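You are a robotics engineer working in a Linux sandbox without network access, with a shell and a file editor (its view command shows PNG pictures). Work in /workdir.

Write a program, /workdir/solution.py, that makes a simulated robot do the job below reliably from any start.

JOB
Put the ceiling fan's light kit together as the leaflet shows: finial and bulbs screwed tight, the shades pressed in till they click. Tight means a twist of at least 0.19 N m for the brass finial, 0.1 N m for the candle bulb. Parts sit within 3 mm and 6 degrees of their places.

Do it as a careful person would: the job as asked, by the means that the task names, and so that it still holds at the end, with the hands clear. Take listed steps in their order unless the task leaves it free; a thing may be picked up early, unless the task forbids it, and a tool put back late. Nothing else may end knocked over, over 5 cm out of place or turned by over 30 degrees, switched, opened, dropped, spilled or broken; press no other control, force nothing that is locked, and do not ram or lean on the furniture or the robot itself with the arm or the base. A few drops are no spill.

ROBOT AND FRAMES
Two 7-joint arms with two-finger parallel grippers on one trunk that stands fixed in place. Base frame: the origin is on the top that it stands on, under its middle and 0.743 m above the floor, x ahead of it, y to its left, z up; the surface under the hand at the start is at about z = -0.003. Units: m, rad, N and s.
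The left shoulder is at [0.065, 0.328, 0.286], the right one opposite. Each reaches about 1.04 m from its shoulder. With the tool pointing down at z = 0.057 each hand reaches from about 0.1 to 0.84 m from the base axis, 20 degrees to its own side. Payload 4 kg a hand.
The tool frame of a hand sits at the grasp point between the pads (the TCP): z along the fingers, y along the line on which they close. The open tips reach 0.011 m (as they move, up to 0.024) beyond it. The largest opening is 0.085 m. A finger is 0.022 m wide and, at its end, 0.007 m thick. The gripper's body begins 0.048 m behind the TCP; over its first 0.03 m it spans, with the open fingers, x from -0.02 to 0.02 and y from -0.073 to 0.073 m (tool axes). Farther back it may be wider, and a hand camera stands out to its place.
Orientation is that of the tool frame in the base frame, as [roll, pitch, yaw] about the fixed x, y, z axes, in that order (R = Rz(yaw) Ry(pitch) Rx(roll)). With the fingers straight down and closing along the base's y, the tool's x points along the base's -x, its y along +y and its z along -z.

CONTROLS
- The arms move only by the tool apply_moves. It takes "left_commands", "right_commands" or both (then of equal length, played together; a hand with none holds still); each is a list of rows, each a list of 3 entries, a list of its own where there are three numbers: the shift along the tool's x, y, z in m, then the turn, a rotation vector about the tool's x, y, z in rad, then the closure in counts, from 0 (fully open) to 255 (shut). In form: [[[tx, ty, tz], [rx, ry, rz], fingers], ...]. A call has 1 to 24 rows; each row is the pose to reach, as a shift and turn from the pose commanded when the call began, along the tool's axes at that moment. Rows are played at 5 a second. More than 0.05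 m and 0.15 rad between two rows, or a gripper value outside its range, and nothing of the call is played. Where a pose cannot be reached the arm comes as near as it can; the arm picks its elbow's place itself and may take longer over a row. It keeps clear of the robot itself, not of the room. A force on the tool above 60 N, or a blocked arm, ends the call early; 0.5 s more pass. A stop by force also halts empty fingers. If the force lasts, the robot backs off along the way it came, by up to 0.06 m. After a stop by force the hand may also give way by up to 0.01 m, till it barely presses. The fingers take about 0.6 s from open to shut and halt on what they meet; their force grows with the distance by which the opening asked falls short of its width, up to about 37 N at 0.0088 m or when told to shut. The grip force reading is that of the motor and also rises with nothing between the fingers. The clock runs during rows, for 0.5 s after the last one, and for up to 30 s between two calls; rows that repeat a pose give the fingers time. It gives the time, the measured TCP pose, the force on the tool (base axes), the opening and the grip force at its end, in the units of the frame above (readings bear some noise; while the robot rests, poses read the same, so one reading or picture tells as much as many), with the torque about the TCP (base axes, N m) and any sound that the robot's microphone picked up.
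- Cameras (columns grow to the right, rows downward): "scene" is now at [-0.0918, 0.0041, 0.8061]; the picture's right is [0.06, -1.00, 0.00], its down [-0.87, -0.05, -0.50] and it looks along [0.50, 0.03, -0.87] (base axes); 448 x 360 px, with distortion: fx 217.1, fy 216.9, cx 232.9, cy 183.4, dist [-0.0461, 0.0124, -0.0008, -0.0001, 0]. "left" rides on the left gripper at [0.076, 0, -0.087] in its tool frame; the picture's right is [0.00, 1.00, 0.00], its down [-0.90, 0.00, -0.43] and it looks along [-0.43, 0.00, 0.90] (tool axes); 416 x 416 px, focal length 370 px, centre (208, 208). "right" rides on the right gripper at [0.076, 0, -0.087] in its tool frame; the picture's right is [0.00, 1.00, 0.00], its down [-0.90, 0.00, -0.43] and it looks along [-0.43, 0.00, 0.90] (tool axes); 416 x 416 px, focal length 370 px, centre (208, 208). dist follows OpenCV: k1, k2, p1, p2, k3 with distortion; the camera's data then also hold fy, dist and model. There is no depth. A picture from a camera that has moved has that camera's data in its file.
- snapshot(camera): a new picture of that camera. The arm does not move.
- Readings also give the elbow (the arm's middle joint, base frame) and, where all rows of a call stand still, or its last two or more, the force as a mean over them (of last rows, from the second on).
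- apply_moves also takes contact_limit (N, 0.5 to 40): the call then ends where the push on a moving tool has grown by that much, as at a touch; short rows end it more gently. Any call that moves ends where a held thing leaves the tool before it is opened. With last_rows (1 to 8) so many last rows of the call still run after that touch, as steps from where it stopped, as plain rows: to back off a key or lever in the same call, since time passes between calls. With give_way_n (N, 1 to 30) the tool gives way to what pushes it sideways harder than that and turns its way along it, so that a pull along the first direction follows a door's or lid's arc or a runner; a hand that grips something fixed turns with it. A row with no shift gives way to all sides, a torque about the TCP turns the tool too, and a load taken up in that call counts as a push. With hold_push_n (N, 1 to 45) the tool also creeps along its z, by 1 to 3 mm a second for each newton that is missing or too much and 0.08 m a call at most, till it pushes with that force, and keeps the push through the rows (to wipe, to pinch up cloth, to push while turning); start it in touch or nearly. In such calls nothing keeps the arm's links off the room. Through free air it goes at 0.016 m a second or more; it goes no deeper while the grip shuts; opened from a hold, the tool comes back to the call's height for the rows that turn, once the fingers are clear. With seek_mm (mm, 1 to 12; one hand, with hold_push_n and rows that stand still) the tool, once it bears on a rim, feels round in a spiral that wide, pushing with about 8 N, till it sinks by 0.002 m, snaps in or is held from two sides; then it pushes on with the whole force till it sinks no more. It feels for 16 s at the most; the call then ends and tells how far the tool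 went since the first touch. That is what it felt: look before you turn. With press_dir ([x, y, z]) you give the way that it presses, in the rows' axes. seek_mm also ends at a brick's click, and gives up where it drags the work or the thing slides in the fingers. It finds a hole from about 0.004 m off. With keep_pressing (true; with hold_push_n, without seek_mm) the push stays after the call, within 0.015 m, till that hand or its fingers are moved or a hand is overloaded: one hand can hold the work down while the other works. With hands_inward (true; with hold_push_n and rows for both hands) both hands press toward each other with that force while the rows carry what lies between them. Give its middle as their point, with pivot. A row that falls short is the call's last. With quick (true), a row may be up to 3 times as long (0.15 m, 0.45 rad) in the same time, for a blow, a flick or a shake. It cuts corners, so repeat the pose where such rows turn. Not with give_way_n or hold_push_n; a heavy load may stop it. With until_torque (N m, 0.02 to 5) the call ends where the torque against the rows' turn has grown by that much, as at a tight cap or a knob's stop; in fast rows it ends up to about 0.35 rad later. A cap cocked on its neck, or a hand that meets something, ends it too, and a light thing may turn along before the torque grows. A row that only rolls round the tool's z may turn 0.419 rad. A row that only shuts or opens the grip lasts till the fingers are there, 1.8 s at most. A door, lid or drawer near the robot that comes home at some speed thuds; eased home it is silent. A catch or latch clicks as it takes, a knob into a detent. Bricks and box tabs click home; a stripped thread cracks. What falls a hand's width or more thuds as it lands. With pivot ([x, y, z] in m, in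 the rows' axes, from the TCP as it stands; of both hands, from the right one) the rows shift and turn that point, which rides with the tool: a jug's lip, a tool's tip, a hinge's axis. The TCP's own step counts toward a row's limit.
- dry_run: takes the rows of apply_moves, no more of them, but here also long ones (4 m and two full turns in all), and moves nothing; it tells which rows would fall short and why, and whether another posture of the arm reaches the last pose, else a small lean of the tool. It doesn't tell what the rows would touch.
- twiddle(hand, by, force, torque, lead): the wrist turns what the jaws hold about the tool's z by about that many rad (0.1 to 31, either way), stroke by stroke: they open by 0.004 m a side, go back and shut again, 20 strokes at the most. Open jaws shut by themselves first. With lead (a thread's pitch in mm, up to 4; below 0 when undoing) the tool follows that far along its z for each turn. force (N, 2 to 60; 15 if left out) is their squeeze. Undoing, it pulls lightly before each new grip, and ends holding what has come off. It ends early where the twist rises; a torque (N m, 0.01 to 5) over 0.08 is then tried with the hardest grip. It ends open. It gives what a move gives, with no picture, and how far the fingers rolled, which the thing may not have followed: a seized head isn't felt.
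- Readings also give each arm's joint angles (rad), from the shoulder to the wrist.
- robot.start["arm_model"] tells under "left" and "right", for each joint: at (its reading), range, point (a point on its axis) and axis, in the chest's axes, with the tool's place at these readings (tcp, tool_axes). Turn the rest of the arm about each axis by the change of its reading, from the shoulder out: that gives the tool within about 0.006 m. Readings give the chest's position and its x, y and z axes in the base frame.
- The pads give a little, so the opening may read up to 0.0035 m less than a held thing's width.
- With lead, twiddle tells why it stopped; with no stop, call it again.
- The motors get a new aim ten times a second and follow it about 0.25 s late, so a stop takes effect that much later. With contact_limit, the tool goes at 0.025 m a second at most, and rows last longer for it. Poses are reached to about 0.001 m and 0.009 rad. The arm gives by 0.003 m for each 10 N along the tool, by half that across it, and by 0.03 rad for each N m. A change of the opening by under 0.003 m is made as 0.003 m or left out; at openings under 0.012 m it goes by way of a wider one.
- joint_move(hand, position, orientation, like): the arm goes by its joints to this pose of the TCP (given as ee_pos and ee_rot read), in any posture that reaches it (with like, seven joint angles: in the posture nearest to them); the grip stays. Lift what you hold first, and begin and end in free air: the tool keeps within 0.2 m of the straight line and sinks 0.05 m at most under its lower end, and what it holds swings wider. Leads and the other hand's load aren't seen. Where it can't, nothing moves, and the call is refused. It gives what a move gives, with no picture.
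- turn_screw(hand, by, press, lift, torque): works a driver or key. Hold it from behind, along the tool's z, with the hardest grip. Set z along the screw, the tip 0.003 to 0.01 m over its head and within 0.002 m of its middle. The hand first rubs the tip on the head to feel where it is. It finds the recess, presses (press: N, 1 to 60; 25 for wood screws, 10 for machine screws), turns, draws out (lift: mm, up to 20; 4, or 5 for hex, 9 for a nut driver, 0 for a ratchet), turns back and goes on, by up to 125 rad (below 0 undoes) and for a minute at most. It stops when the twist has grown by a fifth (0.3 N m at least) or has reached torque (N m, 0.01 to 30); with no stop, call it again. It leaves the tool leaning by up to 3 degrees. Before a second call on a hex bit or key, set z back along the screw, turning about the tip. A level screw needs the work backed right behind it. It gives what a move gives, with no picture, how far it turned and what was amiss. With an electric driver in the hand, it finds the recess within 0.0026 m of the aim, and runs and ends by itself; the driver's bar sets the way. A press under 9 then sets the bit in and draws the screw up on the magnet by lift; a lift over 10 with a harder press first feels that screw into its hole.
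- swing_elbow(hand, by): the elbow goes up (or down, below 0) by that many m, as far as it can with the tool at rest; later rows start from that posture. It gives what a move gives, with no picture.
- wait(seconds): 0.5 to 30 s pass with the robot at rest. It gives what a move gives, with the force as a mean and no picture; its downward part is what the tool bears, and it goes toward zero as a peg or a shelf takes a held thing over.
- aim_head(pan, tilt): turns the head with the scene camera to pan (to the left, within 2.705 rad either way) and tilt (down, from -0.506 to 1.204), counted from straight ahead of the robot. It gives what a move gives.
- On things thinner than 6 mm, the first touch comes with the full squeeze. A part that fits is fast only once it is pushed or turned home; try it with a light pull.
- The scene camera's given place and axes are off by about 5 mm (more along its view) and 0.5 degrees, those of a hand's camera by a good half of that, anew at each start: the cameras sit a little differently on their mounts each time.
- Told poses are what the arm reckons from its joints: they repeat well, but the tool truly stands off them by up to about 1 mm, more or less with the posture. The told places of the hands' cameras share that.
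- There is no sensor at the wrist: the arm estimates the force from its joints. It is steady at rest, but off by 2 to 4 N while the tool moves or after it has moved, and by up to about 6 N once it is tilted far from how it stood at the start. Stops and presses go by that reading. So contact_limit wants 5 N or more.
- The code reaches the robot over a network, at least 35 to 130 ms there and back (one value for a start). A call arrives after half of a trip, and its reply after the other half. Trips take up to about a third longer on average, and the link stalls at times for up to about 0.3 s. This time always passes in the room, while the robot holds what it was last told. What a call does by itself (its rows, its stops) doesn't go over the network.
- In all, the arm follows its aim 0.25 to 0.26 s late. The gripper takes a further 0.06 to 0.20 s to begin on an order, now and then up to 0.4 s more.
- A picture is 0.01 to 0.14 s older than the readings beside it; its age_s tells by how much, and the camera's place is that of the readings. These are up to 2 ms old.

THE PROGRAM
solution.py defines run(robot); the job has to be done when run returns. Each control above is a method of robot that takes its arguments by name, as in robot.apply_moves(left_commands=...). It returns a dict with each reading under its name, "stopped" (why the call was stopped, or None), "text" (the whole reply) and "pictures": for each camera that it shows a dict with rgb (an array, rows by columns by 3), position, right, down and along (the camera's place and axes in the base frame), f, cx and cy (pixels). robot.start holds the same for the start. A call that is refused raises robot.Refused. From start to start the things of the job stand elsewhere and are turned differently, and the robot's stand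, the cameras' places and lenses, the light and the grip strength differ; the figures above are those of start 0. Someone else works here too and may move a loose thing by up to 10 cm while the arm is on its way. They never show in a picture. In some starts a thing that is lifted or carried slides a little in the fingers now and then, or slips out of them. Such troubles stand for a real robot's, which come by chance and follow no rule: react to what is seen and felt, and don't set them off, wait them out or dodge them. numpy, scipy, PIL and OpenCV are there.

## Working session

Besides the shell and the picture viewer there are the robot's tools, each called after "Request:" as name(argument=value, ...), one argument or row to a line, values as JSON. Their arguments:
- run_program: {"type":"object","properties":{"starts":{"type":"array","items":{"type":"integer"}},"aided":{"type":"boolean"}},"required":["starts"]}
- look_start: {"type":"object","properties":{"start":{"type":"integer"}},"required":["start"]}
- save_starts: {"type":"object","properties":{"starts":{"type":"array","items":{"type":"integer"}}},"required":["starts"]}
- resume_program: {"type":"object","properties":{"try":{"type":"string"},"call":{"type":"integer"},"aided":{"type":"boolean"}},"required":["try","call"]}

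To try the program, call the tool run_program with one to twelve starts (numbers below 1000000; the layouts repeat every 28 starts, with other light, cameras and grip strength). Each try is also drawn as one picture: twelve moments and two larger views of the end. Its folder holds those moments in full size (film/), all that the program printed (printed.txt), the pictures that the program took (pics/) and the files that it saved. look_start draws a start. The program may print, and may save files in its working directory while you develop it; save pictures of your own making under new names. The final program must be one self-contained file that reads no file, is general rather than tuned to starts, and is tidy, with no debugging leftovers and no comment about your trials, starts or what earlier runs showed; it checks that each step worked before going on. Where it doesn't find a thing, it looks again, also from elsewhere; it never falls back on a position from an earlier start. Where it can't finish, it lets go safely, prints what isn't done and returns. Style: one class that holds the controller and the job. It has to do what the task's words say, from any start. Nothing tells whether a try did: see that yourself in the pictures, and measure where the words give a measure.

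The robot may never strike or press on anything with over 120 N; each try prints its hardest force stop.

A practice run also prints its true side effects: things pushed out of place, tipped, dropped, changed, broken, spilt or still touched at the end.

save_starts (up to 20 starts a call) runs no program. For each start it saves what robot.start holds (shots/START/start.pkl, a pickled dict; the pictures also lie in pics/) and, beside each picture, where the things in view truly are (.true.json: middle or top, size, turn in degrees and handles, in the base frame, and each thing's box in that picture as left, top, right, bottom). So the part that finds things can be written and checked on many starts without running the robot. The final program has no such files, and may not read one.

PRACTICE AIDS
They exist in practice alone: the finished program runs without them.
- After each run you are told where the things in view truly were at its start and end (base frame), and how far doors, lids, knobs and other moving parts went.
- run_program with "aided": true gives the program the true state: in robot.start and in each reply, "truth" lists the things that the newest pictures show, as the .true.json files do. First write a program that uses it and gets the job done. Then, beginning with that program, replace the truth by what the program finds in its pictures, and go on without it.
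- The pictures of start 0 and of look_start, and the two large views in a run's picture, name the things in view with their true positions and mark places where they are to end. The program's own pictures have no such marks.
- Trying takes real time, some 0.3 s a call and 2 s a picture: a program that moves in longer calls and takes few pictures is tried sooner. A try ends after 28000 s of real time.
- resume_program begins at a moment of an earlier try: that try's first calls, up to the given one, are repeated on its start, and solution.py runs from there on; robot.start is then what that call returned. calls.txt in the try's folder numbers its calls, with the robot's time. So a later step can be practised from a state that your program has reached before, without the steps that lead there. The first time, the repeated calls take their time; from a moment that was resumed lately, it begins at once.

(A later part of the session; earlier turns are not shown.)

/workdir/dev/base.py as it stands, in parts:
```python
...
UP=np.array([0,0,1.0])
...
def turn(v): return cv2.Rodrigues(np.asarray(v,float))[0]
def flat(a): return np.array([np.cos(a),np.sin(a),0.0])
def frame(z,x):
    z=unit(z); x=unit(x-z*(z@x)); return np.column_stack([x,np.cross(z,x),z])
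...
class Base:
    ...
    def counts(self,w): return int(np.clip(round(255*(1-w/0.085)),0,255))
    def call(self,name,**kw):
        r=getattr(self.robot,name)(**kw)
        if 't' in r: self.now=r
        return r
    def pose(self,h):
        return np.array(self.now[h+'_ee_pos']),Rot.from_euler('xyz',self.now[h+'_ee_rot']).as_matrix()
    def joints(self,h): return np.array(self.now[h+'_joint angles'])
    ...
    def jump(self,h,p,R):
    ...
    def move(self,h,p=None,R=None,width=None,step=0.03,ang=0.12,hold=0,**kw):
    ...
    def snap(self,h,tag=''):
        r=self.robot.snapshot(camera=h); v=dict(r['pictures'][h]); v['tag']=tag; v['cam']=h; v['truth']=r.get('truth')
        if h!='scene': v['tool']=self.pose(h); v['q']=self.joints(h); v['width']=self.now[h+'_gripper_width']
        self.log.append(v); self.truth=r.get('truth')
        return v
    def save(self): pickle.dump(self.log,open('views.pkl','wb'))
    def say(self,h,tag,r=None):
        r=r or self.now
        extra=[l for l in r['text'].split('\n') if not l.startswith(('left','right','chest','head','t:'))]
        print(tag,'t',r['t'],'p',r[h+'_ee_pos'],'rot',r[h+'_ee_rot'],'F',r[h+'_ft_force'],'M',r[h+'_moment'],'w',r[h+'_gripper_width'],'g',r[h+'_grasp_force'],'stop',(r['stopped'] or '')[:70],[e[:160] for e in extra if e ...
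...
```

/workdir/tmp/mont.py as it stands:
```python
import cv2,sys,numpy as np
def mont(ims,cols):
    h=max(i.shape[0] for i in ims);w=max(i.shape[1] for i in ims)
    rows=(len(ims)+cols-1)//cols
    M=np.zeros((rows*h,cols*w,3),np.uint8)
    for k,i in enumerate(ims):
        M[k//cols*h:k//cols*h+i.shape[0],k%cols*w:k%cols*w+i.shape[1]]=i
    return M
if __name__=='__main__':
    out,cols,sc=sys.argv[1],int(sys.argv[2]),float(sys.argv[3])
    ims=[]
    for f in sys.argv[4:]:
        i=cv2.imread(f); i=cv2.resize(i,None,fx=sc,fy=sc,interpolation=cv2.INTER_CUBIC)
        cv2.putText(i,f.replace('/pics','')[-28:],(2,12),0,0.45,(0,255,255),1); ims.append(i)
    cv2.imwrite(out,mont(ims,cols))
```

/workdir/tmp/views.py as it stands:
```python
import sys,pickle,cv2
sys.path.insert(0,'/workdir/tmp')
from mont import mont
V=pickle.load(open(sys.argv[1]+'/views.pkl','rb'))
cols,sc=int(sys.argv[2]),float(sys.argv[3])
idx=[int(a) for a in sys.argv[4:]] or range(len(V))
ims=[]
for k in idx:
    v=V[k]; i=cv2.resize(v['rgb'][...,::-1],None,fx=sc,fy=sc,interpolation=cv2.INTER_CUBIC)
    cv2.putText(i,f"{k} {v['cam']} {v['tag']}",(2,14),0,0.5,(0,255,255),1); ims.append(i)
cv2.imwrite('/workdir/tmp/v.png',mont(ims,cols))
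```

View /workdir/tmp/v1.png

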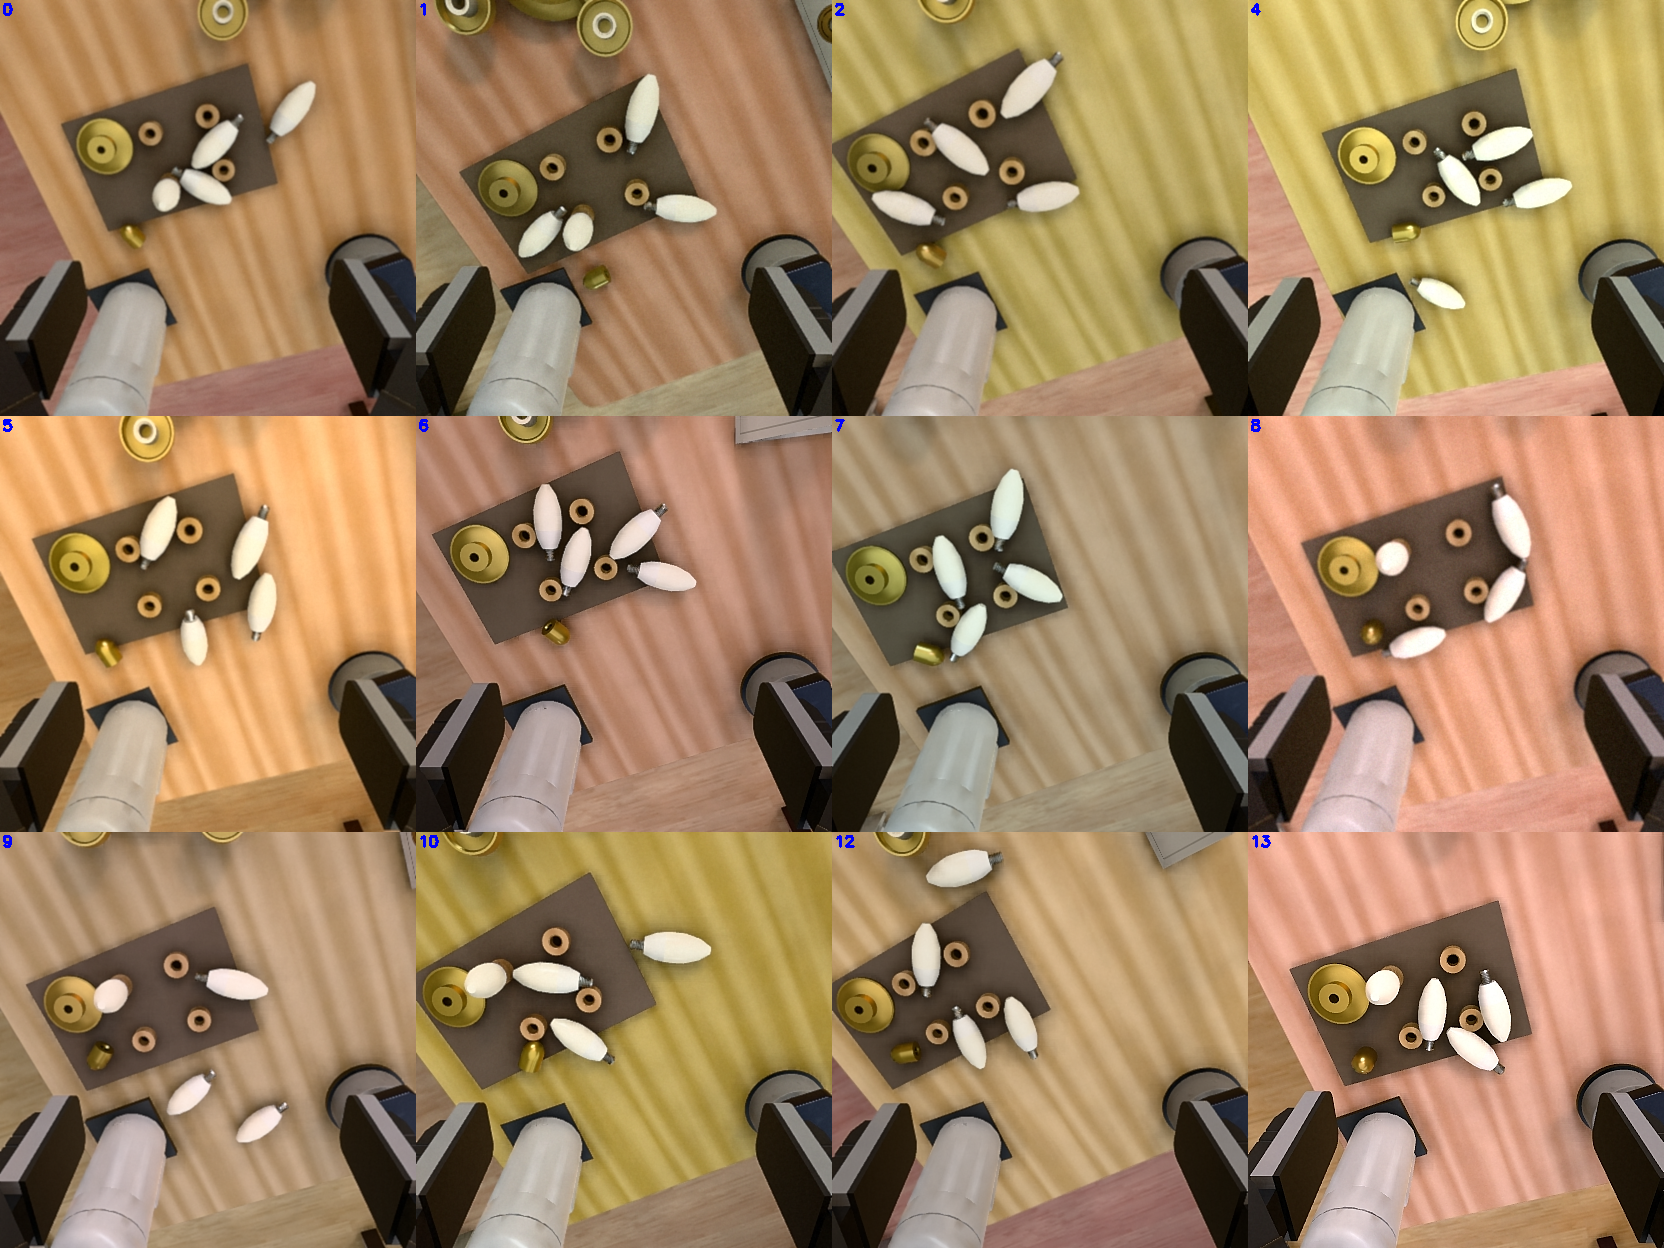

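View /workdir/tmp/v2.png

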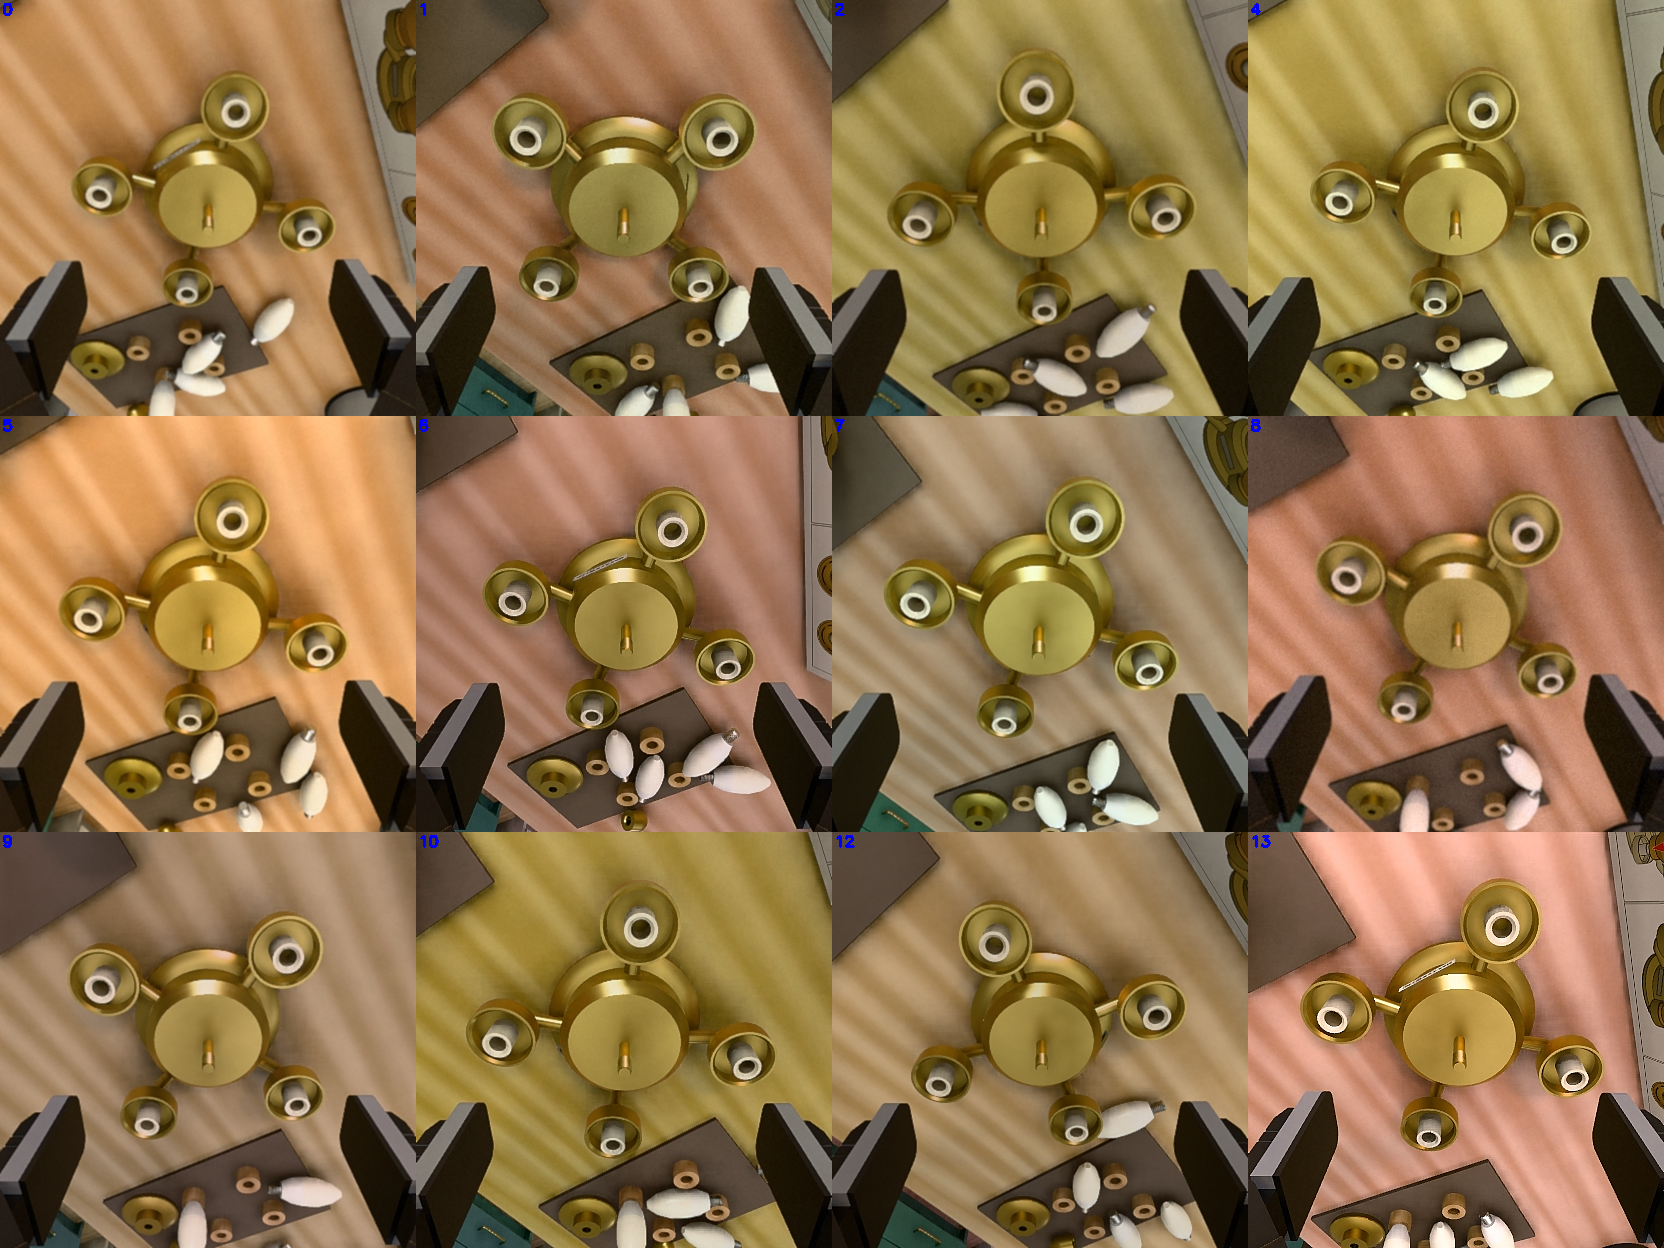

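```bash
cd /workdir; cat > dev/e7.py <<'EOF'
def run(robot):
    b=Base(robot); h='left'
    def truth(n):
        b.snap('right'); return [(t['centre'],t['yaw'],t['tilt']) for t in b.truth if (any(m in t['name'] for m in n) and t['centre'][0]>0.33) or 'fitter' in t['name']]
    def stroke(p,a,dz,w,pre=0,post=1,**kw):
        p0,R0=b.pose(h); c=b.counts(w); b.closure[h]=c
        R1=frame(-UP,R0[:,0]); n=int(np.ceil(abs(a)/0.4))
        rows=[]
        for k in [0]*pre+list(range(1,n+1))+[n]*post:
            d=R0.T@(p-UP*dz*k/n-p0); w0=Rot.from_matrix(R0.T@R1).as_rotvec()
            rows.append([d.tolist(),[0,0,a*k/n],c])
        return b.call('apply_moves',left_commands=rows,**kw)
    print(truth(['finial','cover']))
    p=np.array([0.4664,0.049,0.107])
    for k in range(10):
        b.move(h,p,frame(-UP,b.pose(h)[1][:,0]))
        r=stroke(p,5.0,0.0012,0,pre=3,post=3)
        print(k,'t',r['t'],r['left_ee_pos'],r['left_ft_force'],r['left_moment'],'R',r['right_ft_force'],r['right_moment'],r['left_gripper_width'],r['stopped'],r.get('sound'),truth(['finial']))
        p[2]=max(p[2]-0.0012,0.099)
        r=stroke(p,-5.0,0,0.036,pre=2,post=0)
    b.save()
EOF
cat dev/base.py dev/e7.py > solution.py; tail -5 runs/009_start3/calls.txt
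```

```text
44 95.9 s snapshot
45 97.2 s apply_moves
46 106.3 s joint_move
47 110.6 s apply_moves
48 110.7 s snapshot
```

Request:
resume_program(
  try="runs/009_start3",
  call=48,
  aided=true,
)

```text
start 3: the program ran to its end; ended at 224 s after 41 calls; force stops 0; side effects: fanlight body is still touched; fanlight finial is still touched; picture: runs/012_start3/film.png
truly, at the start (base frame, m): fan light fitter middle [0.467, 0.048, 0.039], turned -155.0 degrees; brass centre cover middle [0.282, 0.291, 0.015], turned 180.0 degrees; brass finial middle [0.199, 0.291, 0.021], turned 180.0 degrees; candle bulb middle [0.281, 0.226, 0.047], turned 180.0 degrees; candle bulb middle [0.143, 0.091, 0.014], turned 99.0 degrees; candle bulb middle [0.079, 0.186, 0.014], turned -51.0 degrees; candle bulb middle [0.229, 0.117, 0.019], turned 60.0 degrees; amber tulip shade middle [0.894, 0.22, 0.045], turned -124.0 degrees; amber tulip shade middle [0.753, 0.205, 0.045], turned 103.0 degrees; amber tulip shade middle [0.814, 0.054, 0.045], turned 166.0 degrees; amber tulip shade middle [0.69, 0.069, 0.045], turned -141.0 degrees; fan light leaflet middle [0.542, -0.239, 0.131], turned 162.0 degrees; bulb board middle [0.246, 0.212, 0.009], turned 180.0 degrees; shade board middle [0.766, 0.133, 0.001], turned 166.0 degrees
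truly, at the end (base frame, m): fan light fitter middle [0.467, 0.033, 0.039], turned -159.0 degrees; brass centre cover middle [0.466, 0.033, 0.056], turned 176.0 degrees; brass finial middle [0.467, 0.033, 0.084], turned 103.0 degrees; candle bulb middle [0.505, 0.118, 0.095], turned 174.0 degrees; candle bulb middle [0.143, 0.09, 0.014], turned 99.0 degrees; candle bulb middle [0.079, 0.186, 0.014], turned -51.0 degrees; candle bulb middle [0.228, 0.115, 0.019], turned 60.0 degrees; amber tulip shade middle [0.753, 0.205, 0.045], turned 103.0 degrees; bulb board middle [0.246, 0.211, 0.009], turned 180.0 degrees; fan light leaflet middle [0.542, -0.239, 0.131], turned 162.0 degrees; shade board middle [0.766, 0.133, 0.001], turned 166.0 degrees
[([0.466, 0.048, 0.039], -156.0, 0), ([0.465, 0.049, 0.056], 179.0, 0), ([0.466, 0.048, 0.093], -174.0, 0)]
0 t 118.2 [0.4664, 0.0488, 0.1066] [-3.9, -0.2, 3.5] [0.14, -0.09, 0.01] R [-0.1, -0.9, -4.1] [0.1, -0.32, -0.14] 0.0252 None None [([0.467, 0.049, 0.039], -156.0, 0), ([0.467, 0.049, 0.092], -101.0, 0)]
1 t 131.0 [0.4666, 0.0489, 0.1047] [0.1, 0.2, 2.0] [-0.02, 0.0, 0.02] R [-3.2, 1.4, -2.1] [-0.21, -0.2, -0.27] 0.0252 None None [([0.466, 0.049, 0.039], -156.0, 0), ([0.467, 0.049, 0.091], -28.0, 0)]
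2 t 143.0 [0.4668, 0.0492, 0.1033] [-2.8, -1.2, 1.4] [-0.06, -0.15, -0.08] R [-0.3, 0.6, -3.7] [0.14, -0.18, -0.15] 0.0252 None None [([0.468, 0.049, 0.039], -156.0, 0), ([0.468, 0.049, 0.09], 45.0, 0)]
3 t 155.4 [0.4666, 0.0489, 0.1019] [-1.7, 0.4, 1.0] [-0.13, 0.23, 0.06] R [1.7, 1.8, -3.9] [-0.21, -0.05, -0.1] 0.0252 None None [([0.468, 0.049, 0.039], -156.0, 0), ([0.468, 0.049, 0.089], 118.0, 0)]
4 t 167.9 [0.4663, 0.0489, 0.1008] [-1.9, 0.1, 1.3] [-0.06, 0.05, -0.11] R [-1.8, 1.7, -1.4] [0.38, -0.4, -0.63] 0.0252 None None [([0.467, 0.049, 0.039], -156.0, 0), ([0.467, 0.049, 0.087], -169.0, 0)]
5 t 180.3 [0.466, 0.0489, 0.1004] [-2.6, -0.6, 3.7] [-0.01, -0.01, -0.09] R [-1.0, 1.0, -2.7] [-0.14, 0.23, -0.48] 0.0252 None None [([0.467, 0.049, 0.039], -156.0, 0), ([0.467, 0.049, 0.086], -96.0, 0)]
6 t 192.7 [0.4667, 0.0494, 0.0984] [-4.6, -2.9, 0.8] [0.16, -0.06, 0.11] R [-1.2, 2.5, -3.6] [-0.14, -0.76, -0.37] 0.0252 None None [([0.468, 0.049, 0.039], -155.0, 0), ([0.468, 0.049, 0.085], -23.0, 0)]
7 t 205.5 [0.4713, 0.0477, 0.0989] [4.8, -4.7, 1.8] [0.01, 0.1, 1.35] R [-6.9, 4.5, -3.0] [-0.16, -0.56, -1.67] 0.0252 None None [([0.464, 0.047, 0.039], -158.0, 0), ([0.464, 0.047, 0.084], 105.0, 0)]
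8 t 216.1 [0.477, 0.0437, 0.1011] [2.8, -0.8, -1.0] [-0.09, 0.04, -0.08] R [-0.6, 0.7, -4.5] [0.11, -0.23, -0.54] 0.0 stopped in row 11 (left hand): the held thing left the tool; the commanded pose is now the measured one None [([0.456, 0.055, 0.04], -155.0, 0), ([0.456, 0.055, 0.084], 107.0, 0)]
9 t 222.9 [0.455, 0.0562, 0.0956] [-18.1, 14.5, 3.6] [0.13, -0.02, -0.3] R [12.1, -16.9, -2.1] [0.5, -0.13, -1.54] 0.018 None None [([0.467, 0.035, 0.039], -159.0, 0), ([0.467, 0.035, 0.084], 103.0, 0)]
```

```bash
cd /workdir; cat > dev/e8.py <<'EOF'
def run(robot):
    b=Base(robot); h='left'
    def truth(n):
        b.snap('right'); return [(t['centre'],t['yaw'],t['tilt']) for t in b.truth if (any(m in t['name'] for m in n) and t['centre'][0]>0.33) or 'fitter' in t['name']]
    def stroke(p,a,dz,w,pre=0,post=1,step=0.4,**kw):
        p0,R0=b.pose(h); c=b.counts(w); b.closure[h]=c
        n=int(np.ceil(abs(a)/step)); rows=[]
        for k in [0]*pre+list(range(1,n+1))+[n]*post:
            d=R0.T@(p-UP*dz*k/n-p0)
            rows.append([d.tolist(),[0,0,a*k/n],c])
        return b.call('apply_moves',left_commands=rows,**kw)
    def rep(k,r,n): print(k,'t',r['t'],r['left_ee_pos'],r['left_joint angles'][6],r['left_ft_force'],r['left_moment'][2],'R',r['right_moment'][2],(r['stopped'] or '')[:90],r.get('sound'),truth([n]))
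    def screw(p,n,pitch,w,zmin,lim,N=10):
        for k in range(N):
            b.move(h,p,frame(-UP,b.pose(h)[1][:,0])); j=b.joints(h)[6]
            r=stroke(p,5.0,pitch*0.8,0,pre=3,post=1,step=0.25,until_torque=lim)
            if r['stopped'] or k<2 or n!='finial': rep(k,r,n)
            p[2]=max(p[2]-pitch*0.8,zmin)
            if r['stopped']: break
            r=stroke(p,j-b.joints(h)[6],0,w,pre=2,post=0)
        b.move(h,width=w,hold=2); print(truth([n]))
    p=np.array([0.4664,0.049,0.107])
    screw(p,'finial',0.0015,0.04,0.099,0.45)
    b.move(h,p+[0,0,0.12]); 
    c=np.array([t[0] for t in truth(['candle'])][1])
    R=frame(-UP,flat(1.9)); b.move(h,width=0.045); b.jump(h,np.r_[c[:2],0.22],R); print(b.joints(h))
    p=np.r_[c[:2],0.118]; b.move(h,p,R,contact_limit=8)
    screw(p,'candle',0.0015,0.045,0.108,0.4)
    b.save()
EOF
cat dev/base.py dev/e8.py > solution.py
```

```text
(no output)
```

Request:
resume_program(
  try="runs/009_start3",
  call=48,
  aided=true,
)

```text
start 3: the program ran to its end; ended at 257 s after 56 calls; force stops 0; side effects: fanlight body is still touched; picture: runs/013_start3/film.png
truly, at the start (base frame, m): fan light fitter middle [0.467, 0.048, 0.039], turned -155.0 degrees; brass centre cover middle [0.282, 0.291, 0.015], turned 180.0 degrees; brass finial middle [0.199, 0.291, 0.021], turned 180.0 degrees; candle bulb middle [0.281, 0.226, 0.047], turned 180.0 degrees; candle bulb middle [0.143, 0.091, 0.014], turned 99.0 degrees; candle bulb middle [0.079, 0.186, 0.014], turned -51.0 degrees; candle bulb middle [0.229, 0.117, 0.019], turned 60.0 degrees; amber tulip shade middle [0.894, 0.22, 0.045], turned -124.0 degrees; amber tulip shade middle [0.753, 0.205, 0.045], turned 103.0 degrees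; amber tulip shade middle [0.814, 0.054, 0.045], turned 166.0 degrees; amber tulip shade middle [0.69, 0.069, 0.045], turned -141.0 degrees; fan light leaflet middle [0.542, -0.239, 0.131], turned 162.0 degrees; bulb board middle [0.246, 0.212, 0.009], turned 180.0 degrees; shade board middle [0.766, 0.133, 0.001], turned 166.0 degrees
truly, at the end (base frame, m): fan light fitter middle [0.466, 0.048, 0.039], turned -156.0 degrees; brass centre cover middle [0.465, 0.048, 0.056], turned 179.0 degrees; brass finial middle [0.466, 0.048, 0.087], turned 151.0 degrees; candle bulb middle [0.499, 0.134, 0.089], turned 36.0 degrees; candle bulb middle [0.143, 0.09, 0.014], turned 99.0 degrees; candle bulb middle [0.079, 0.186, 0.014], turned -51.0 degrees; candle bulb middle [0.228, 0.115, 0.019], turned 60.0 degrees; amber tulip shade middle [0.814, 0.054, 0.045], turned 166.0 degrees; amber tulip shade middle [0.69, 0.069, 0.045], turned -141.0 degrees; bulb board middle [0.246, 0.211, 0.009], turned 180.0 degrees; shade board middle [0.766, 0.133, 0.001], turned 166.0 degrees; fan light leaflet middle [0.542, -0.239, 0.131], turned 162.0 degrees
0 t 118.0 [0.4665, 0.0488, 0.1067] 1.714 [-2.7, 1.2, 3.9] -0.02 R -0.16  None [([0.467, 0.049, 0.039], -156.0, 0), ([0.467, 0.049, 0.092], -101.0, 0)]
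1 t 130.7 [0.4665, 0.0495, 0.1037] 2.531 [-1.3, 0.1, 1.9] 0.09 R -0.52  None [([0.467, 0.049, 0.039], -156.0, 0), ([0.467, 0.049, 0.091], -27.0, 0)]
[([0.466, 0.048, 0.039], -156.0, 0), ([0.466, 0.048, 0.087], 152.0, 0)]
[ 0.433  0.478  0.033  1.518 -0.023  1.147 -2.295]
0 t 225.8 [0.4992, 0.135, 0.1158] 1.874 [2.1, 2.2, 0.5] 0.01 R -0.27  None [([0.466, 0.048, 0.039], -156.0, 0), ([0.499, 0.135, 0.093], -110.0, 0)]
1 t 236.9 [0.4993, 0.1353, 0.1161] 2.592 [1.6, 0.7, 1.6] -0.01 R -0.09  None [([0.466, 0.049, 0.039], -156.0, 0), ([0.499, 0.135, 0.091], -36.0, 0)]
2 t 248.2 [0.4992, 0.1353, 0.1142] 3.058 [-0.3, -0.3, 0.6] 0.0 R -0.55  None [([0.467, 0.049, 0.039], -156.0, 0), ([0.499, 0.135, 0.089], 86.0, 0)]
3 t 255.2 [0.4998, 0.1345, 0.1141] 1.979 [2.0, -1.0, 1.0] 0.19 R -0.24 stopped in row 7 (left hand): the torque grew by the amount asked; the commanded pose is n None [([0.466, 0.048, 0.039], -156.0, 0), ([0.5, 0.134, 0.089], 36.0, 0)]
[([0.466, 0.048, 0.039], -156.0, 0), ([0.499, 0.134, 0.089], 36.0, 0)]
```

```bash
cd /workdir; cat > dev/e9.py <<'EOF'
def run(robot):
    b=Base(robot); h='left'
    def truth(n):
        b.snap('right'); return [(t['centre'],t['yaw'],t['tilt']) for t in b.truth if (any(m in t['name'] for m in n) and t['centre'][0]>0.33) or 'fitter' in t['name']]
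    def stroke(p,a,dz,w,pre=0,post=1,step=0.4,**kw):
        p0,R0=b.pose(h); c=b.counts(w); b.closure[h]=c
        n=int(np.ceil(abs(a)/step)); rows=[]
        for k in [0]*pre+list(range(1,n+1))+[n]*post:
            d=R0.T@(p-UP*dz*k/n-p0)
            rows.append([d.tolist(),[0,0,a*k/n],c])
        return b.call('apply_moves',left_commands=rows,**kw)
    def rep(k,r,n): print(k,'t',r['t'],r['left_ee_pos'],r['left_ee_rot'][2],r['left_ft_force'],r['left_moment'][2],'R',r['right_moment'][2],(r['stopped'] or '')[:60],r.get('sound'),truth([n]))
    b.call('wait',seconds=0.5)
    p=np.array([0.499,0.1345,0.113])
    stroke(p,-3,0,0.045)
    b.move(h,p,frame(-UP,b.pose(h)[1][:,0])); b.move(h,width=0,hold=2); rep(0,b.now,'candle')
    for k in range(12):
        r=stroke(p,0.06,0,0,post=3); rep(k,r,'candle')
        if r.get('sound'): break
    b.move(h,width=0.045,hold=2); rep(0,b.now,'candle')
    b.save()
EOF
cat dev/base.py dev/e9.py > solution.py; tail -3 runs/013_start3/calls.txt
```

```text
102 255.3 s snapshot
103 256.8 s apply_moves
104 256.9 s snapshot
```

Request:
resume_program(
  try="runs/013_start3",
  call=103,
  aided=true,
)

```text
start 3: the program ran to its end; ended at 283 s after 31 calls; force stops 0; side effects: fanlight body is still touched; picture: runs/014_start3/film.png
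truly, at the start (base frame, m): fan light fitter middle [0.467, 0.048, 0.039], turned -155.0 degrees; brass centre cover middle [0.282, 0.291, 0.015], turned 180.0 degrees; brass finial middle [0.199, 0.291, 0.021], turned 180.0 degrees; candle bulb middle [0.281, 0.226, 0.047], turned 180.0 degrees; candle bulb middle [0.143, 0.091, 0.014], turned 99.0 degrees; candle bulb middle [0.079, 0.186, 0.014], turned -51.0 degrees; candle bulb middle [0.229, 0.117, 0.019], turned 60.0 degrees; amber tulip shade middle [0.894, 0.22, 0.045], turned -124.0 degrees; amber tulip shade middle [0.753, 0.205, 0.045], turned 103.0 degrees; amber tulip shade middle [0.814, 0.054, 0.045], turned 166.0 degrees; amber tulip shade middle [0.69, 0.069, 0.045], turned -141.0 degrees; fan light leaflet middle [0.542, -0.239, 0.131], turned 162.0 degrees; bulb board middle [0.246, 0.212, 0.009], turned 180.0 degrees; shade board middle [0.766, 0.133, 0.001], turned 166.0 degrees
truly, at the end (base frame, m): fan light fitter middle [0.465, 0.048, 0.039], turned -156.0 degrees; brass centre cover middle [0.464, 0.048, 0.056], turned 179.0 degrees; brass finial middle [0.465, 0.048, 0.087], turned 151.0 degrees; candle bulb middle [0.499, 0.134, 0.089], turned 36.0 degrees; candle bulb middle [0.143, 0.09, 0.014], turned 99.0 degrees; candle bulb middle [0.079, 0.186, 0.014], turned -51.0 degrees; candle bulb middle [0.228, 0.115, 0.019], turned 60.0 degrees; amber tulip shade middle [0.814, 0.054, 0.045], turned 166.0 degrees; amber tulip shade middle [0.69, 0.069, 0.045], turned -141.0 degrees; bulb board middle [0.246, 0.211, 0.009], turned 180.0 degrees; shade board middle [0.766, 0.133, 0.001], turned 166.0 degrees; fan light leaflet middle [0.542, -0.239, 0.131], turned 162.0 degrees
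0 t 263.4 [0.4989, 0.1347, 0.113] 0.148 [-0.1, 0.2, 2.5] -0.06 R -0.61  None [([0.465, 0.048, 0.039], -156.0, 0), ([0.499, 0.135, 0.089], 36.0, 0)]
0 t 264.9 [0.4997, 0.1344, 0.1131] 0.131 [2.4, -2.0, 2.2] 1.11 R -1.07  None [([0.465, 0.048, 0.039], -157.0, 0), ([0.5, 0.134, 0.089], 35.0, 0)]
1 t 266.4 [0.5004, 0.1336, 0.1131] 0.096 [2.7, -3.9, 2.1] 2.03 R -1.43  None [([0.464, 0.048, 0.039], -158.0, 0), ([0.5, 0.133, 0.089], 34.0, 0)]
2 t 267.9 [0.4996, 0.1334, 0.1131] 0.059 [6.5, -7.2, 1.5] 2.74 R -1.85  None [([0.462, 0.048, 0.039], -158.0, 0), ([0.499, 0.133, 0.089], 33.0, 0)]
3 t 269.4 [0.4997, 0.1334, 0.113] 0.014 [5.9, -8.5, 1.6] 3.08 R -2.17  None [([0.461, 0.048, 0.039], -159.0, 0), ([0.498, 0.133, 0.089], 33.0, 0)]
4 t 270.9 [0.4988, 0.1342, 0.1128] -0.059 [6.3, -10.8, 1.3] 2.95 R -1.9  None [([0.461, 0.049, 0.039], -158.0, 0), ([0.498, 0.134, 0.089], 34.0, 0)]
5 t 272.4 [0.4993, 0.1343, 0.1128] -0.098 [4.8, -10.6, 1.5] 3.67 R -2.1  None [([0.461, 0.049, 0.039], -159.0, 0), ([0.498, 0.134, 0.089], 33.0, 0)]
6 t 273.9 [0.4987, 0.1355, 0.1127] -0.194 [5.4, -8.3, 1.8] 2.51 R -1.7  None [([0.461, 0.05, 0.039], -158.0, 0), ([0.497, 0.136, 0.089], 34.0, 0)]
7 t 275.4 [0.4988, 0.1353, 0.1128] -0.257 [5.7, -5.5, 2.1] 2.28 R -1.61  None [([0.461, 0.05, 0.039], -158.0, 0), ([0.497, 0.136, 0.089], 34.0, 0)]
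8 t 276.9 [0.4993, 0.1345, 0.1131] -0.307 [4.9, -6.8, 2.1] 2.65 R -1.79  None [([0.462, 0.049, 0.039], -158.0, 0), ([0.498, 0.135, 0.089], 34.0, 0)]
9 t 278.4 [0.4984, 0.1341, 0.1129] -0.377 [4.3, -5.6, -0.9] 2.35 R -1.68  None [([0.462, 0.049, 0.039], -158.0, 0), ([0.498, 0.134, 0.089], 34.0, 0)]
10 t 279.9 [0.4992, 0.1335, 0.1132] -0.405 [4.5, -8.6, -0.2] 3.35 R -2.16  None [([0.462, 0.048, 0.039], -159.0, 0), ([0.499, 0.133, 0.089], 33.0, 0)]
11 t 281.5 [0.4988, 0.1338, 0.1133] -0.47 [3.1, -10.1, 1.4] 3.19 R -2.22  None [([0.462, 0.048, 0.039], -159.0, 0), ([0.499, 0.133, 0.089], 33.0, 0)]
0 t 283.2 [0.4966, 0.1381, 0.1142] -0.576 [0.6, 0.6, 1.5] -0.07 R -0.62  None [([0.465, 0.048, 0.039], -156.0, 0), ([0.499, 0.134, 0.089], 36.0, 0)]
```

```bash
cd /workdir
cat > dev/e10.py <<'EOF'
def pinch(az,lean,side,flare=np.radians(14)):
    down=-UP*np.cos(flare)-flat(az)*np.sin(flare); y=side*(flat(az)*np.cos(flare)-UP*np.sin(flare))
    R=np.column_stack([np.cross(y,down),y,down])
    return R@turn([0,lean,0])
def run(robot):
    b=Base(robot); h='left'; s=0.984
    def truth(n,cam='scene'):
        b.snap(cam); return [(t['centre'],t['yaw'],t['tilt']) for t in b.truth if (any(m in t['name'] for m in n) and t['centre'][0]>0.33) or 'fitter' in t['name']]
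    b.call('wait',seconds=0.5)
    p,R=b.pose(h); b.move(h,p+[0,0,0.15]); b.move(h,width=0.03)
    S=np.array([0.69,0.069,0.004]); az=2.0
    R=pinch(az,0,-1); print(R)
    g=s*(0.0415*flat(az)+0.084*UP)-0.002*UP
    b.jump(h,S+g+[0,0,0.12],R); b.move(h,S+g-0.035*R[:,2],R); b.snap(h,'pre'); b.move(h,S+g,R,contact_limit=8); b.say(h,'at')
    b.move(h,width=0,hold=2); b.say(h,'pinched'); b.move(h,S+g+[0,0,0.16],R); b.say(h,'up'); print(truth(['tulip'],h))
    F=np.array([0.466,0.048,-0.002]); C=np.array([0.499,0.1345,0.04]); a2=np.arctan2(*(F-C)[1::-1])
    Z=turn(UP*(a2-az)); R2=Z@R; g2=Z@g
    if not b.jump(h,C+g2+[0,0,0.13],R2): return
    print(b.joints(h),truth(['tulip'],'right'))
    b.move(h,C+g2+[0,0,0.03],R2,contact_limit=8); b.say(h,'low'); b.snap(h,'low'); print(truth(['tulip'],'right'))
    b.move(h,C+g2-[0,0,0.015],R2,step=0.004,contact_limit=6); b.say(h,'touch'); print(truth(['tulip'],'right')); b.snap(h,'touch')
    b.save()
EOF
cat dev/base.py dev/e10.py > solution.py
```

```text
(no output)
```

Request:
resume_program(
  try="runs/013_start3",
  call=103,
  aided=true,
)

```text
start 3: the program ran to its end; ended at 294 s after 18 calls; force stops 0; side effects: fanlight body is still touched; fanlight shade3 is still touched; picture: runs/015_start3/film.png
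truly, at the start (base frame, m): fan light fitter middle [0.467, 0.048, 0.039], turned -155.0 degrees; brass centre cover middle [0.282, 0.291, 0.015], turned 180.0 degrees; brass finial middle [0.199, 0.291, 0.021], turned 180.0 degrees; candle bulb middle [0.281, 0.226, 0.047], turned 180.0 degrees; candle bulb middle [0.143, 0.091, 0.014], turned 99.0 degrees; candle bulb middle [0.079, 0.186, 0.014], turned -51.0 degrees; candle bulb middle [0.229, 0.117, 0.019], turned 60.0 degrees; amber tulip shade middle [0.894, 0.22, 0.045], turned -124.0 degrees; amber tulip shade middle [0.753, 0.205, 0.045], turned 103.0 degrees; amber tulip shade middle [0.814, 0.054, 0.045], turned 166.0 degrees; amber tulip shade middle [0.69, 0.069, 0.045], turned -141.0 degrees; fan light leaflet middle [0.542, -0.239, 0.131], turned 162.0 degrees; bulb board middle [0.246, 0.212, 0.009], turned 180.0 degrees; shade board middle [0.766, 0.133, 0.001], turned 166.0 degrees
truly, at the end (base frame, m): fan light fitter middle [0.465, 0.048, 0.039], turned -156.0 degrees; brass centre cover middle [0.464, 0.048, 0.056], turned 179.0 degrees; brass finial middle [0.465, 0.048, 0.087], turned 151.0 degrees; candle bulb middle [0.499, 0.134, 0.089], turned 36.0 degrees; candle bulb middle [0.143, 0.09, 0.014], turned 99.0 degrees; candle bulb middle [0.079, 0.186, 0.014], turned -51.0 degrees; candle bulb middle [0.228, 0.115, 0.019], turned 60.0 degrees; amber tulip shade middle [0.894, 0.22, 0.045], turned -124.0 degrees; amber tulip shade middle [0.753, 0.205, 0.045], turned 103.0 degrees; amber tulip shade middle [0.499, 0.131, 0.092], turned -6.0 degrees; bulb board middle [0.246, 0.211, 0.009], turned 180.0 degrees; shade board middle [0.766, 0.133, 0.001], turned 166.0 degrees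; fan light leaflet middle [0.542, -0.239, 0.131], turned 162.0 degrees
[[ 0.9093  0.4038  0.1007]
 [ 0.4161 -0.8823 -0.22  ]
 [ 0.      0.2419 -0.9703]]
at t 272.6 p [0.6721, 0.1053, 0.0836] rot [2.897, 0.004, 0.426] F [0.7, 0.3, 1.1] M [0.25, 0.11, -0.07] w 0.0303 g 0.1 stop  
pinched t 274.2 p [0.6729, 0.1056, 0.0839] rot [2.897, 0.004, 0.426] F [1.0, 1.3, 2.8] M [0.07, 0.16, -0.1] w 0.0041 g 88.9 stop  
up t 276.0 p [0.6715, 0.1062, 0.2451] rot [2.899, 0.0, 0.426] F [0.2, 1.3, -0.3] M [-0.02, -0.1, -0.07] w 0.0041 g 88.4 stop  
[([0.465, 0.048, 0.039], -156.0, 0), ([0.753, 0.205, 0.045], 103.0, 0), ([0.814, 0.054, 0.045], 166.0, 0), ([0.688, 0.071, 0.206], -141.0, 0)]
[ 0.586  0.51  -0.103  1.398  0.291  1.325  2.745] [([0.465, 0.048, 0.039], -156.0, 0), ([0.753, 0.205, 0.045], 103.0, 0), ([0.814, 0.054, 0.045], 166.0, 0), ([0.498, 0.132, 0.211], -6.0, 1)]
low t 291.4 p [0.485, 0.096, 0.1509] rot [2.897, -0.002, 2.777] F [-0.5, 1.2, 0.6] M [-0.32, -0.06, 0.0] w 0.0041 g 88.2 stop  
[([0.465, 0.048, 0.039], -156.0, 0), ([0.753, 0.205, 0.045], 103.0, 0), ([0.814, 0.054, 0.045], 166.0, 0), ([0.499, 0.132, 0.112], -6.0, 1)]
touch t 293.6 p [0.4853, 0.0956, 0.1316] rot [2.897, 0.0, 2.777] F [0.1, 0.5, 1.8] M [-0.13, 0.04, -0.17] w 0.0041 g 88.8 stop stopped in row 7 (left hand): the force on the tool changed by as much 
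[([0.465, 0.048, 0.039], -156.0, 0), ([0.753, 0.205, 0.045], 103.0, 0), ([0.814, 0.054, 0.045], 166.0, 0), ([0.499, 0.131, 0.092], -6.0, 1)]
```

```bash
cd /workdir; python3 tmp/views.py runs/015_start3 4 1.0; tail -3 runs/015_start3/calls.txt
```

```text
119 293.6 s apply_moves
120 293.7 s snapshot
121 293.8 s snapshot
```

View /workdir/tmp/v.png

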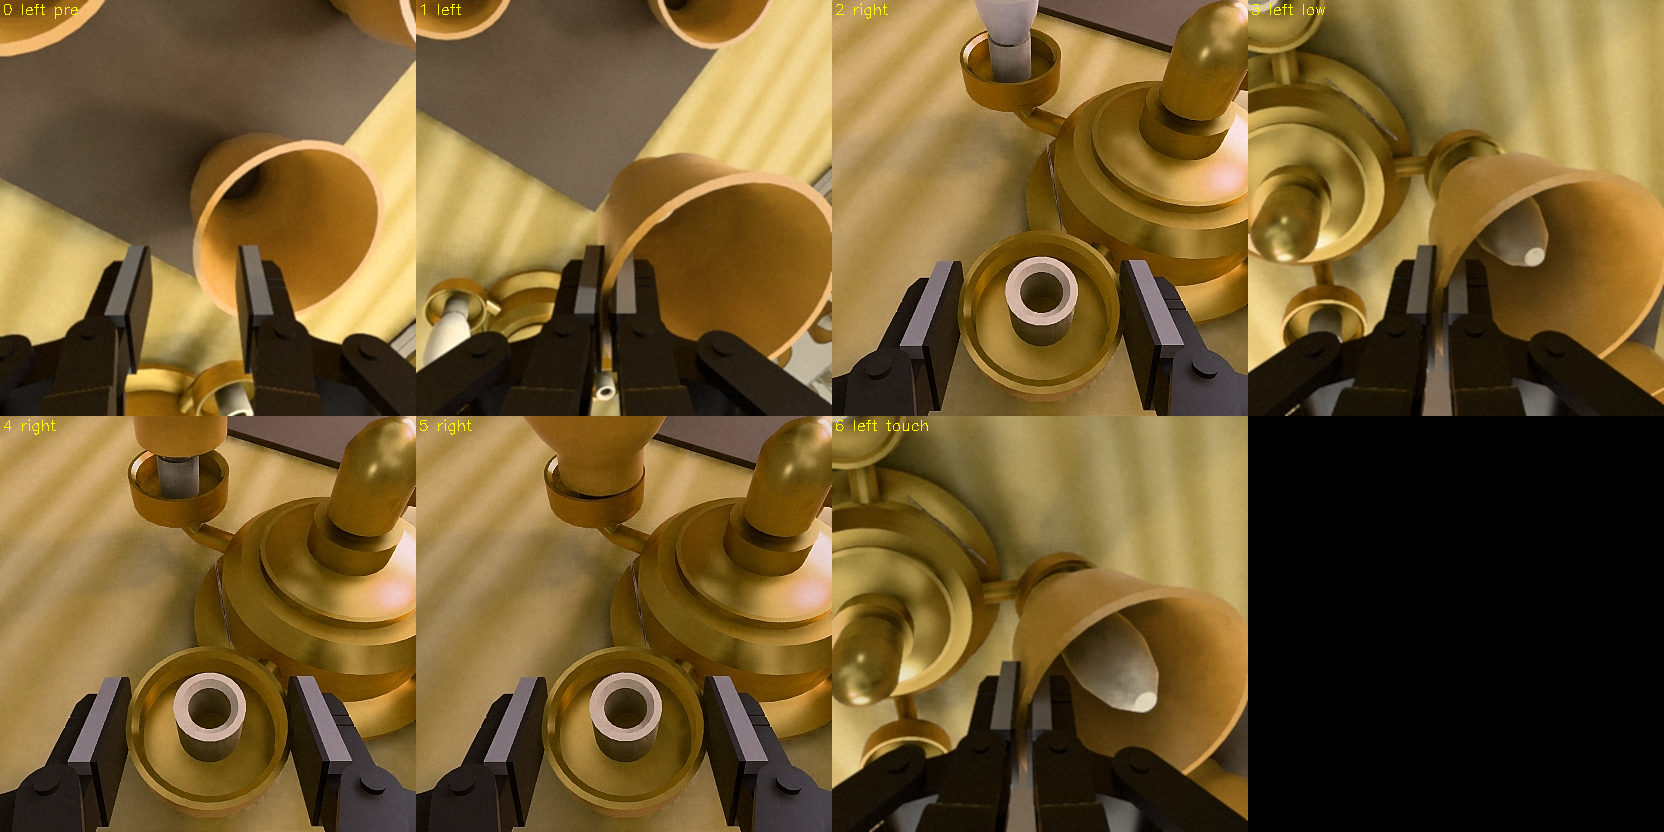

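```bash
cd /workdir; cat > dev/e11.py <<'EOF'
def run(robot):
    b=Base(robot); h='left'; s=0.984
    def truth(n,cam='right'):
        b.snap(cam); return [(t['centre'],t['yaw'],t['tilt']) for t in b.truth if (any(m in t['name'] for m in n) and 0.6>t['centre'][0]>0.33) or 'fitter' in t['name']]
    def rep(k,r): print(k,r['left_ee_pos'],r['left_ft_force'],'R',r['right_ft_force'][2],(r['stopped'] or '')[15:50],[k+':'+str(r[k]) for k in r if 'sound' in k or 'heard' in k],truth(['tulip']))
    b.call('wait',seconds=0.5); b.closure={'left':255,'right':255}
    p,R=b.pose(h); b.move(h,p+[0,0,0.008]); p=p+[0.0003,0.0033,0]; b.move(h,p+[0,0,0.008],R)
    r=b.move(h,p-[0,0,0.02],R,step=0.004,contact_limit=6); rep('touch',r)
    p=b.pose(h)[0]
    for k in range(9):
        r=b.call('apply_moves',left_commands=[[(R.T@np.array([0,0,-0.002])).tolist(),[0,0,0],255]]*3); rep(k,r)
        if 'lick' in r['text']: print(r['text'][-300:], list(r))
        if abs(r['left_ft_force'][2])>35: break
    b.move(h,width=0.016,hold=2); b.move(h,b.pose(h)[0]-0.05*R[:,2]); rep('end',b.now)
    b.save()
EOF
cat dev/base.py dev/e11.py > solution.py
```

```text
(no output)
```

Request:
resume_program(
  try="runs/015_start3",
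  call=119,
  aided=true,
)

```text
start 3: the program ran to its end; ended at 314 s after 26 calls; force stops 0; side effects: fanlight body is still touched; picture: runs/016_start3/film.png
truly, at the start (base frame, m): fan light fitter middle [0.467, 0.048, 0.039], turned -155.0 degrees; brass centre cover middle [0.282, 0.291, 0.015], turned 180.0 degrees; brass finial middle [0.199, 0.291, 0.021], turned 180.0 degrees; candle bulb middle [0.281, 0.226, 0.047], turned 180.0 degrees; candle bulb middle [0.143, 0.091, 0.014], turned 99.0 degrees; candle bulb middle [0.079, 0.186, 0.014], turned -51.0 degrees; candle bulb middle [0.229, 0.117, 0.019], turned 60.0 degrees; amber tulip shade middle [0.894, 0.22, 0.045], turned -124.0 degrees; amber tulip shade middle [0.753, 0.205, 0.045], turned 103.0 degrees; amber tulip shade middle [0.814, 0.054, 0.045], turned 166.0 degrees; amber tulip shade middle [0.69, 0.069, 0.045], turned -141.0 degrees; fan light leaflet middle [0.542, -0.239, 0.131], turned 162.0 degrees; bulb board middle [0.246, 0.212, 0.009], turned 180.0 degrees; shade board middle [0.766, 0.133, 0.001], turned 166.0 degrees
truly, at the end (base frame, m): fan light fitter middle [0.464, 0.048, 0.039], turned -156.0 degrees; brass centre cover middle [0.463, 0.048, 0.056], turned 179.0 degrees; brass finial middle [0.464, 0.048, 0.087], turned 151.0 degrees; candle bulb middle [0.498, 0.134, 0.089], turned 36.0 degrees; candle bulb middle [0.143, 0.09, 0.014], turned 99.0 degrees; candle bulb middle [0.079, 0.186, 0.014], turned -51.0 degrees; candle bulb middle [0.228, 0.115, 0.019], turned 60.0 degrees; amber tulip shade middle [0.894, 0.22, 0.045], turned -124.0 degrees; amber tulip shade middle [0.753, 0.205, 0.045], turned 103.0 degrees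; amber tulip shade middle [0.498, 0.134, 0.082], turned -5.0 degrees; bulb board middle [0.246, 0.211, 0.009], turned 180.0 degrees; shade board middle [0.766, 0.133, 0.001], turned 166.0 degrees; fan light leaflet middle [0.542, -0.239, 0.131], turned 162.0 degrees
touch [0.4851, 0.0994, 0.1217] [0.5, -0.2, 1.5] R -3.0 7 (left hand): the force on the too [] [([0.465, 0.048, 0.039], -156.0, 0), ([0.499, 0.135, 0.083], -6.0, 1)]
0 [0.4851, 0.0987, 0.1215] [-0.9, 0.3, 5.2] R -3.9  [] [([0.464, 0.048, 0.039], -156.0, 0), ([0.499, 0.135, 0.082], -6.0, 1)]
1 [0.4848, 0.0985, 0.1211] [-1.5, -0.1, 7.3] R -4.0  [] [([0.465, 0.048, 0.039], -156.0, 0), ([0.499, 0.135, 0.082], -6.0, 1)]
2 [0.4851, 0.0984, 0.1207] [-3.0, 0.1, 10.9] R -3.8  [] [([0.465, 0.048, 0.039], -156.0, 0), ([0.499, 0.135, 0.082], -6.0, 0)]
3 [0.4851, 0.0981, 0.1206] [-3.6, 0.4, 12.9] R -3.8  [] [([0.465, 0.048, 0.039], -156.0, 0), ([0.499, 0.134, 0.082], -6.0, 0)]
4 [0.4853, 0.0978, 0.1204] [-4.5, 1.0, 16.5] R -3.9  [] [([0.465, 0.048, 0.039], -156.0, 0), ([0.499, 0.134, 0.082], -6.0, 0)]
5 [0.4853, 0.0976, 0.12] [-4.7, 0.2, 19.4] R -3.9  [] [([0.465, 0.048, 0.039], -156.0, 0), ([0.499, 0.134, 0.082], -6.0, 1)]
6 [0.4856, 0.0972, 0.1192] [-3.4, 0.5, 21.3] R -3.1  [] [([0.465, 0.048, 0.039], -156.0, 0), ([0.499, 0.134, 0.081], -6.0, 1)]
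7 [0.4854, 0.0969, 0.1191] [-3.7, 1.1, 24.8] R -3.1  [] [([0.465, 0.048, 0.039], -156.0, 0), ([0.499, 0.133, 0.081], -6.0, 1)]
8 [0.4856, 0.097, 0.1191] [-5.2, 0.6, 28.9] R -3.2  [] [([0.465, 0.048, 0.039], -156.0, 0), ([0.499, 0.133, 0.081], -6.0, 1)]
end [0.4805, 0.0883, 0.153] [1.6, 1.6, 0.2] R -2.8  [] [([0.464, 0.048, 0.039], -156.0, 0), ([0.498, 0.134, 0.082], -5.0, 0)]
```

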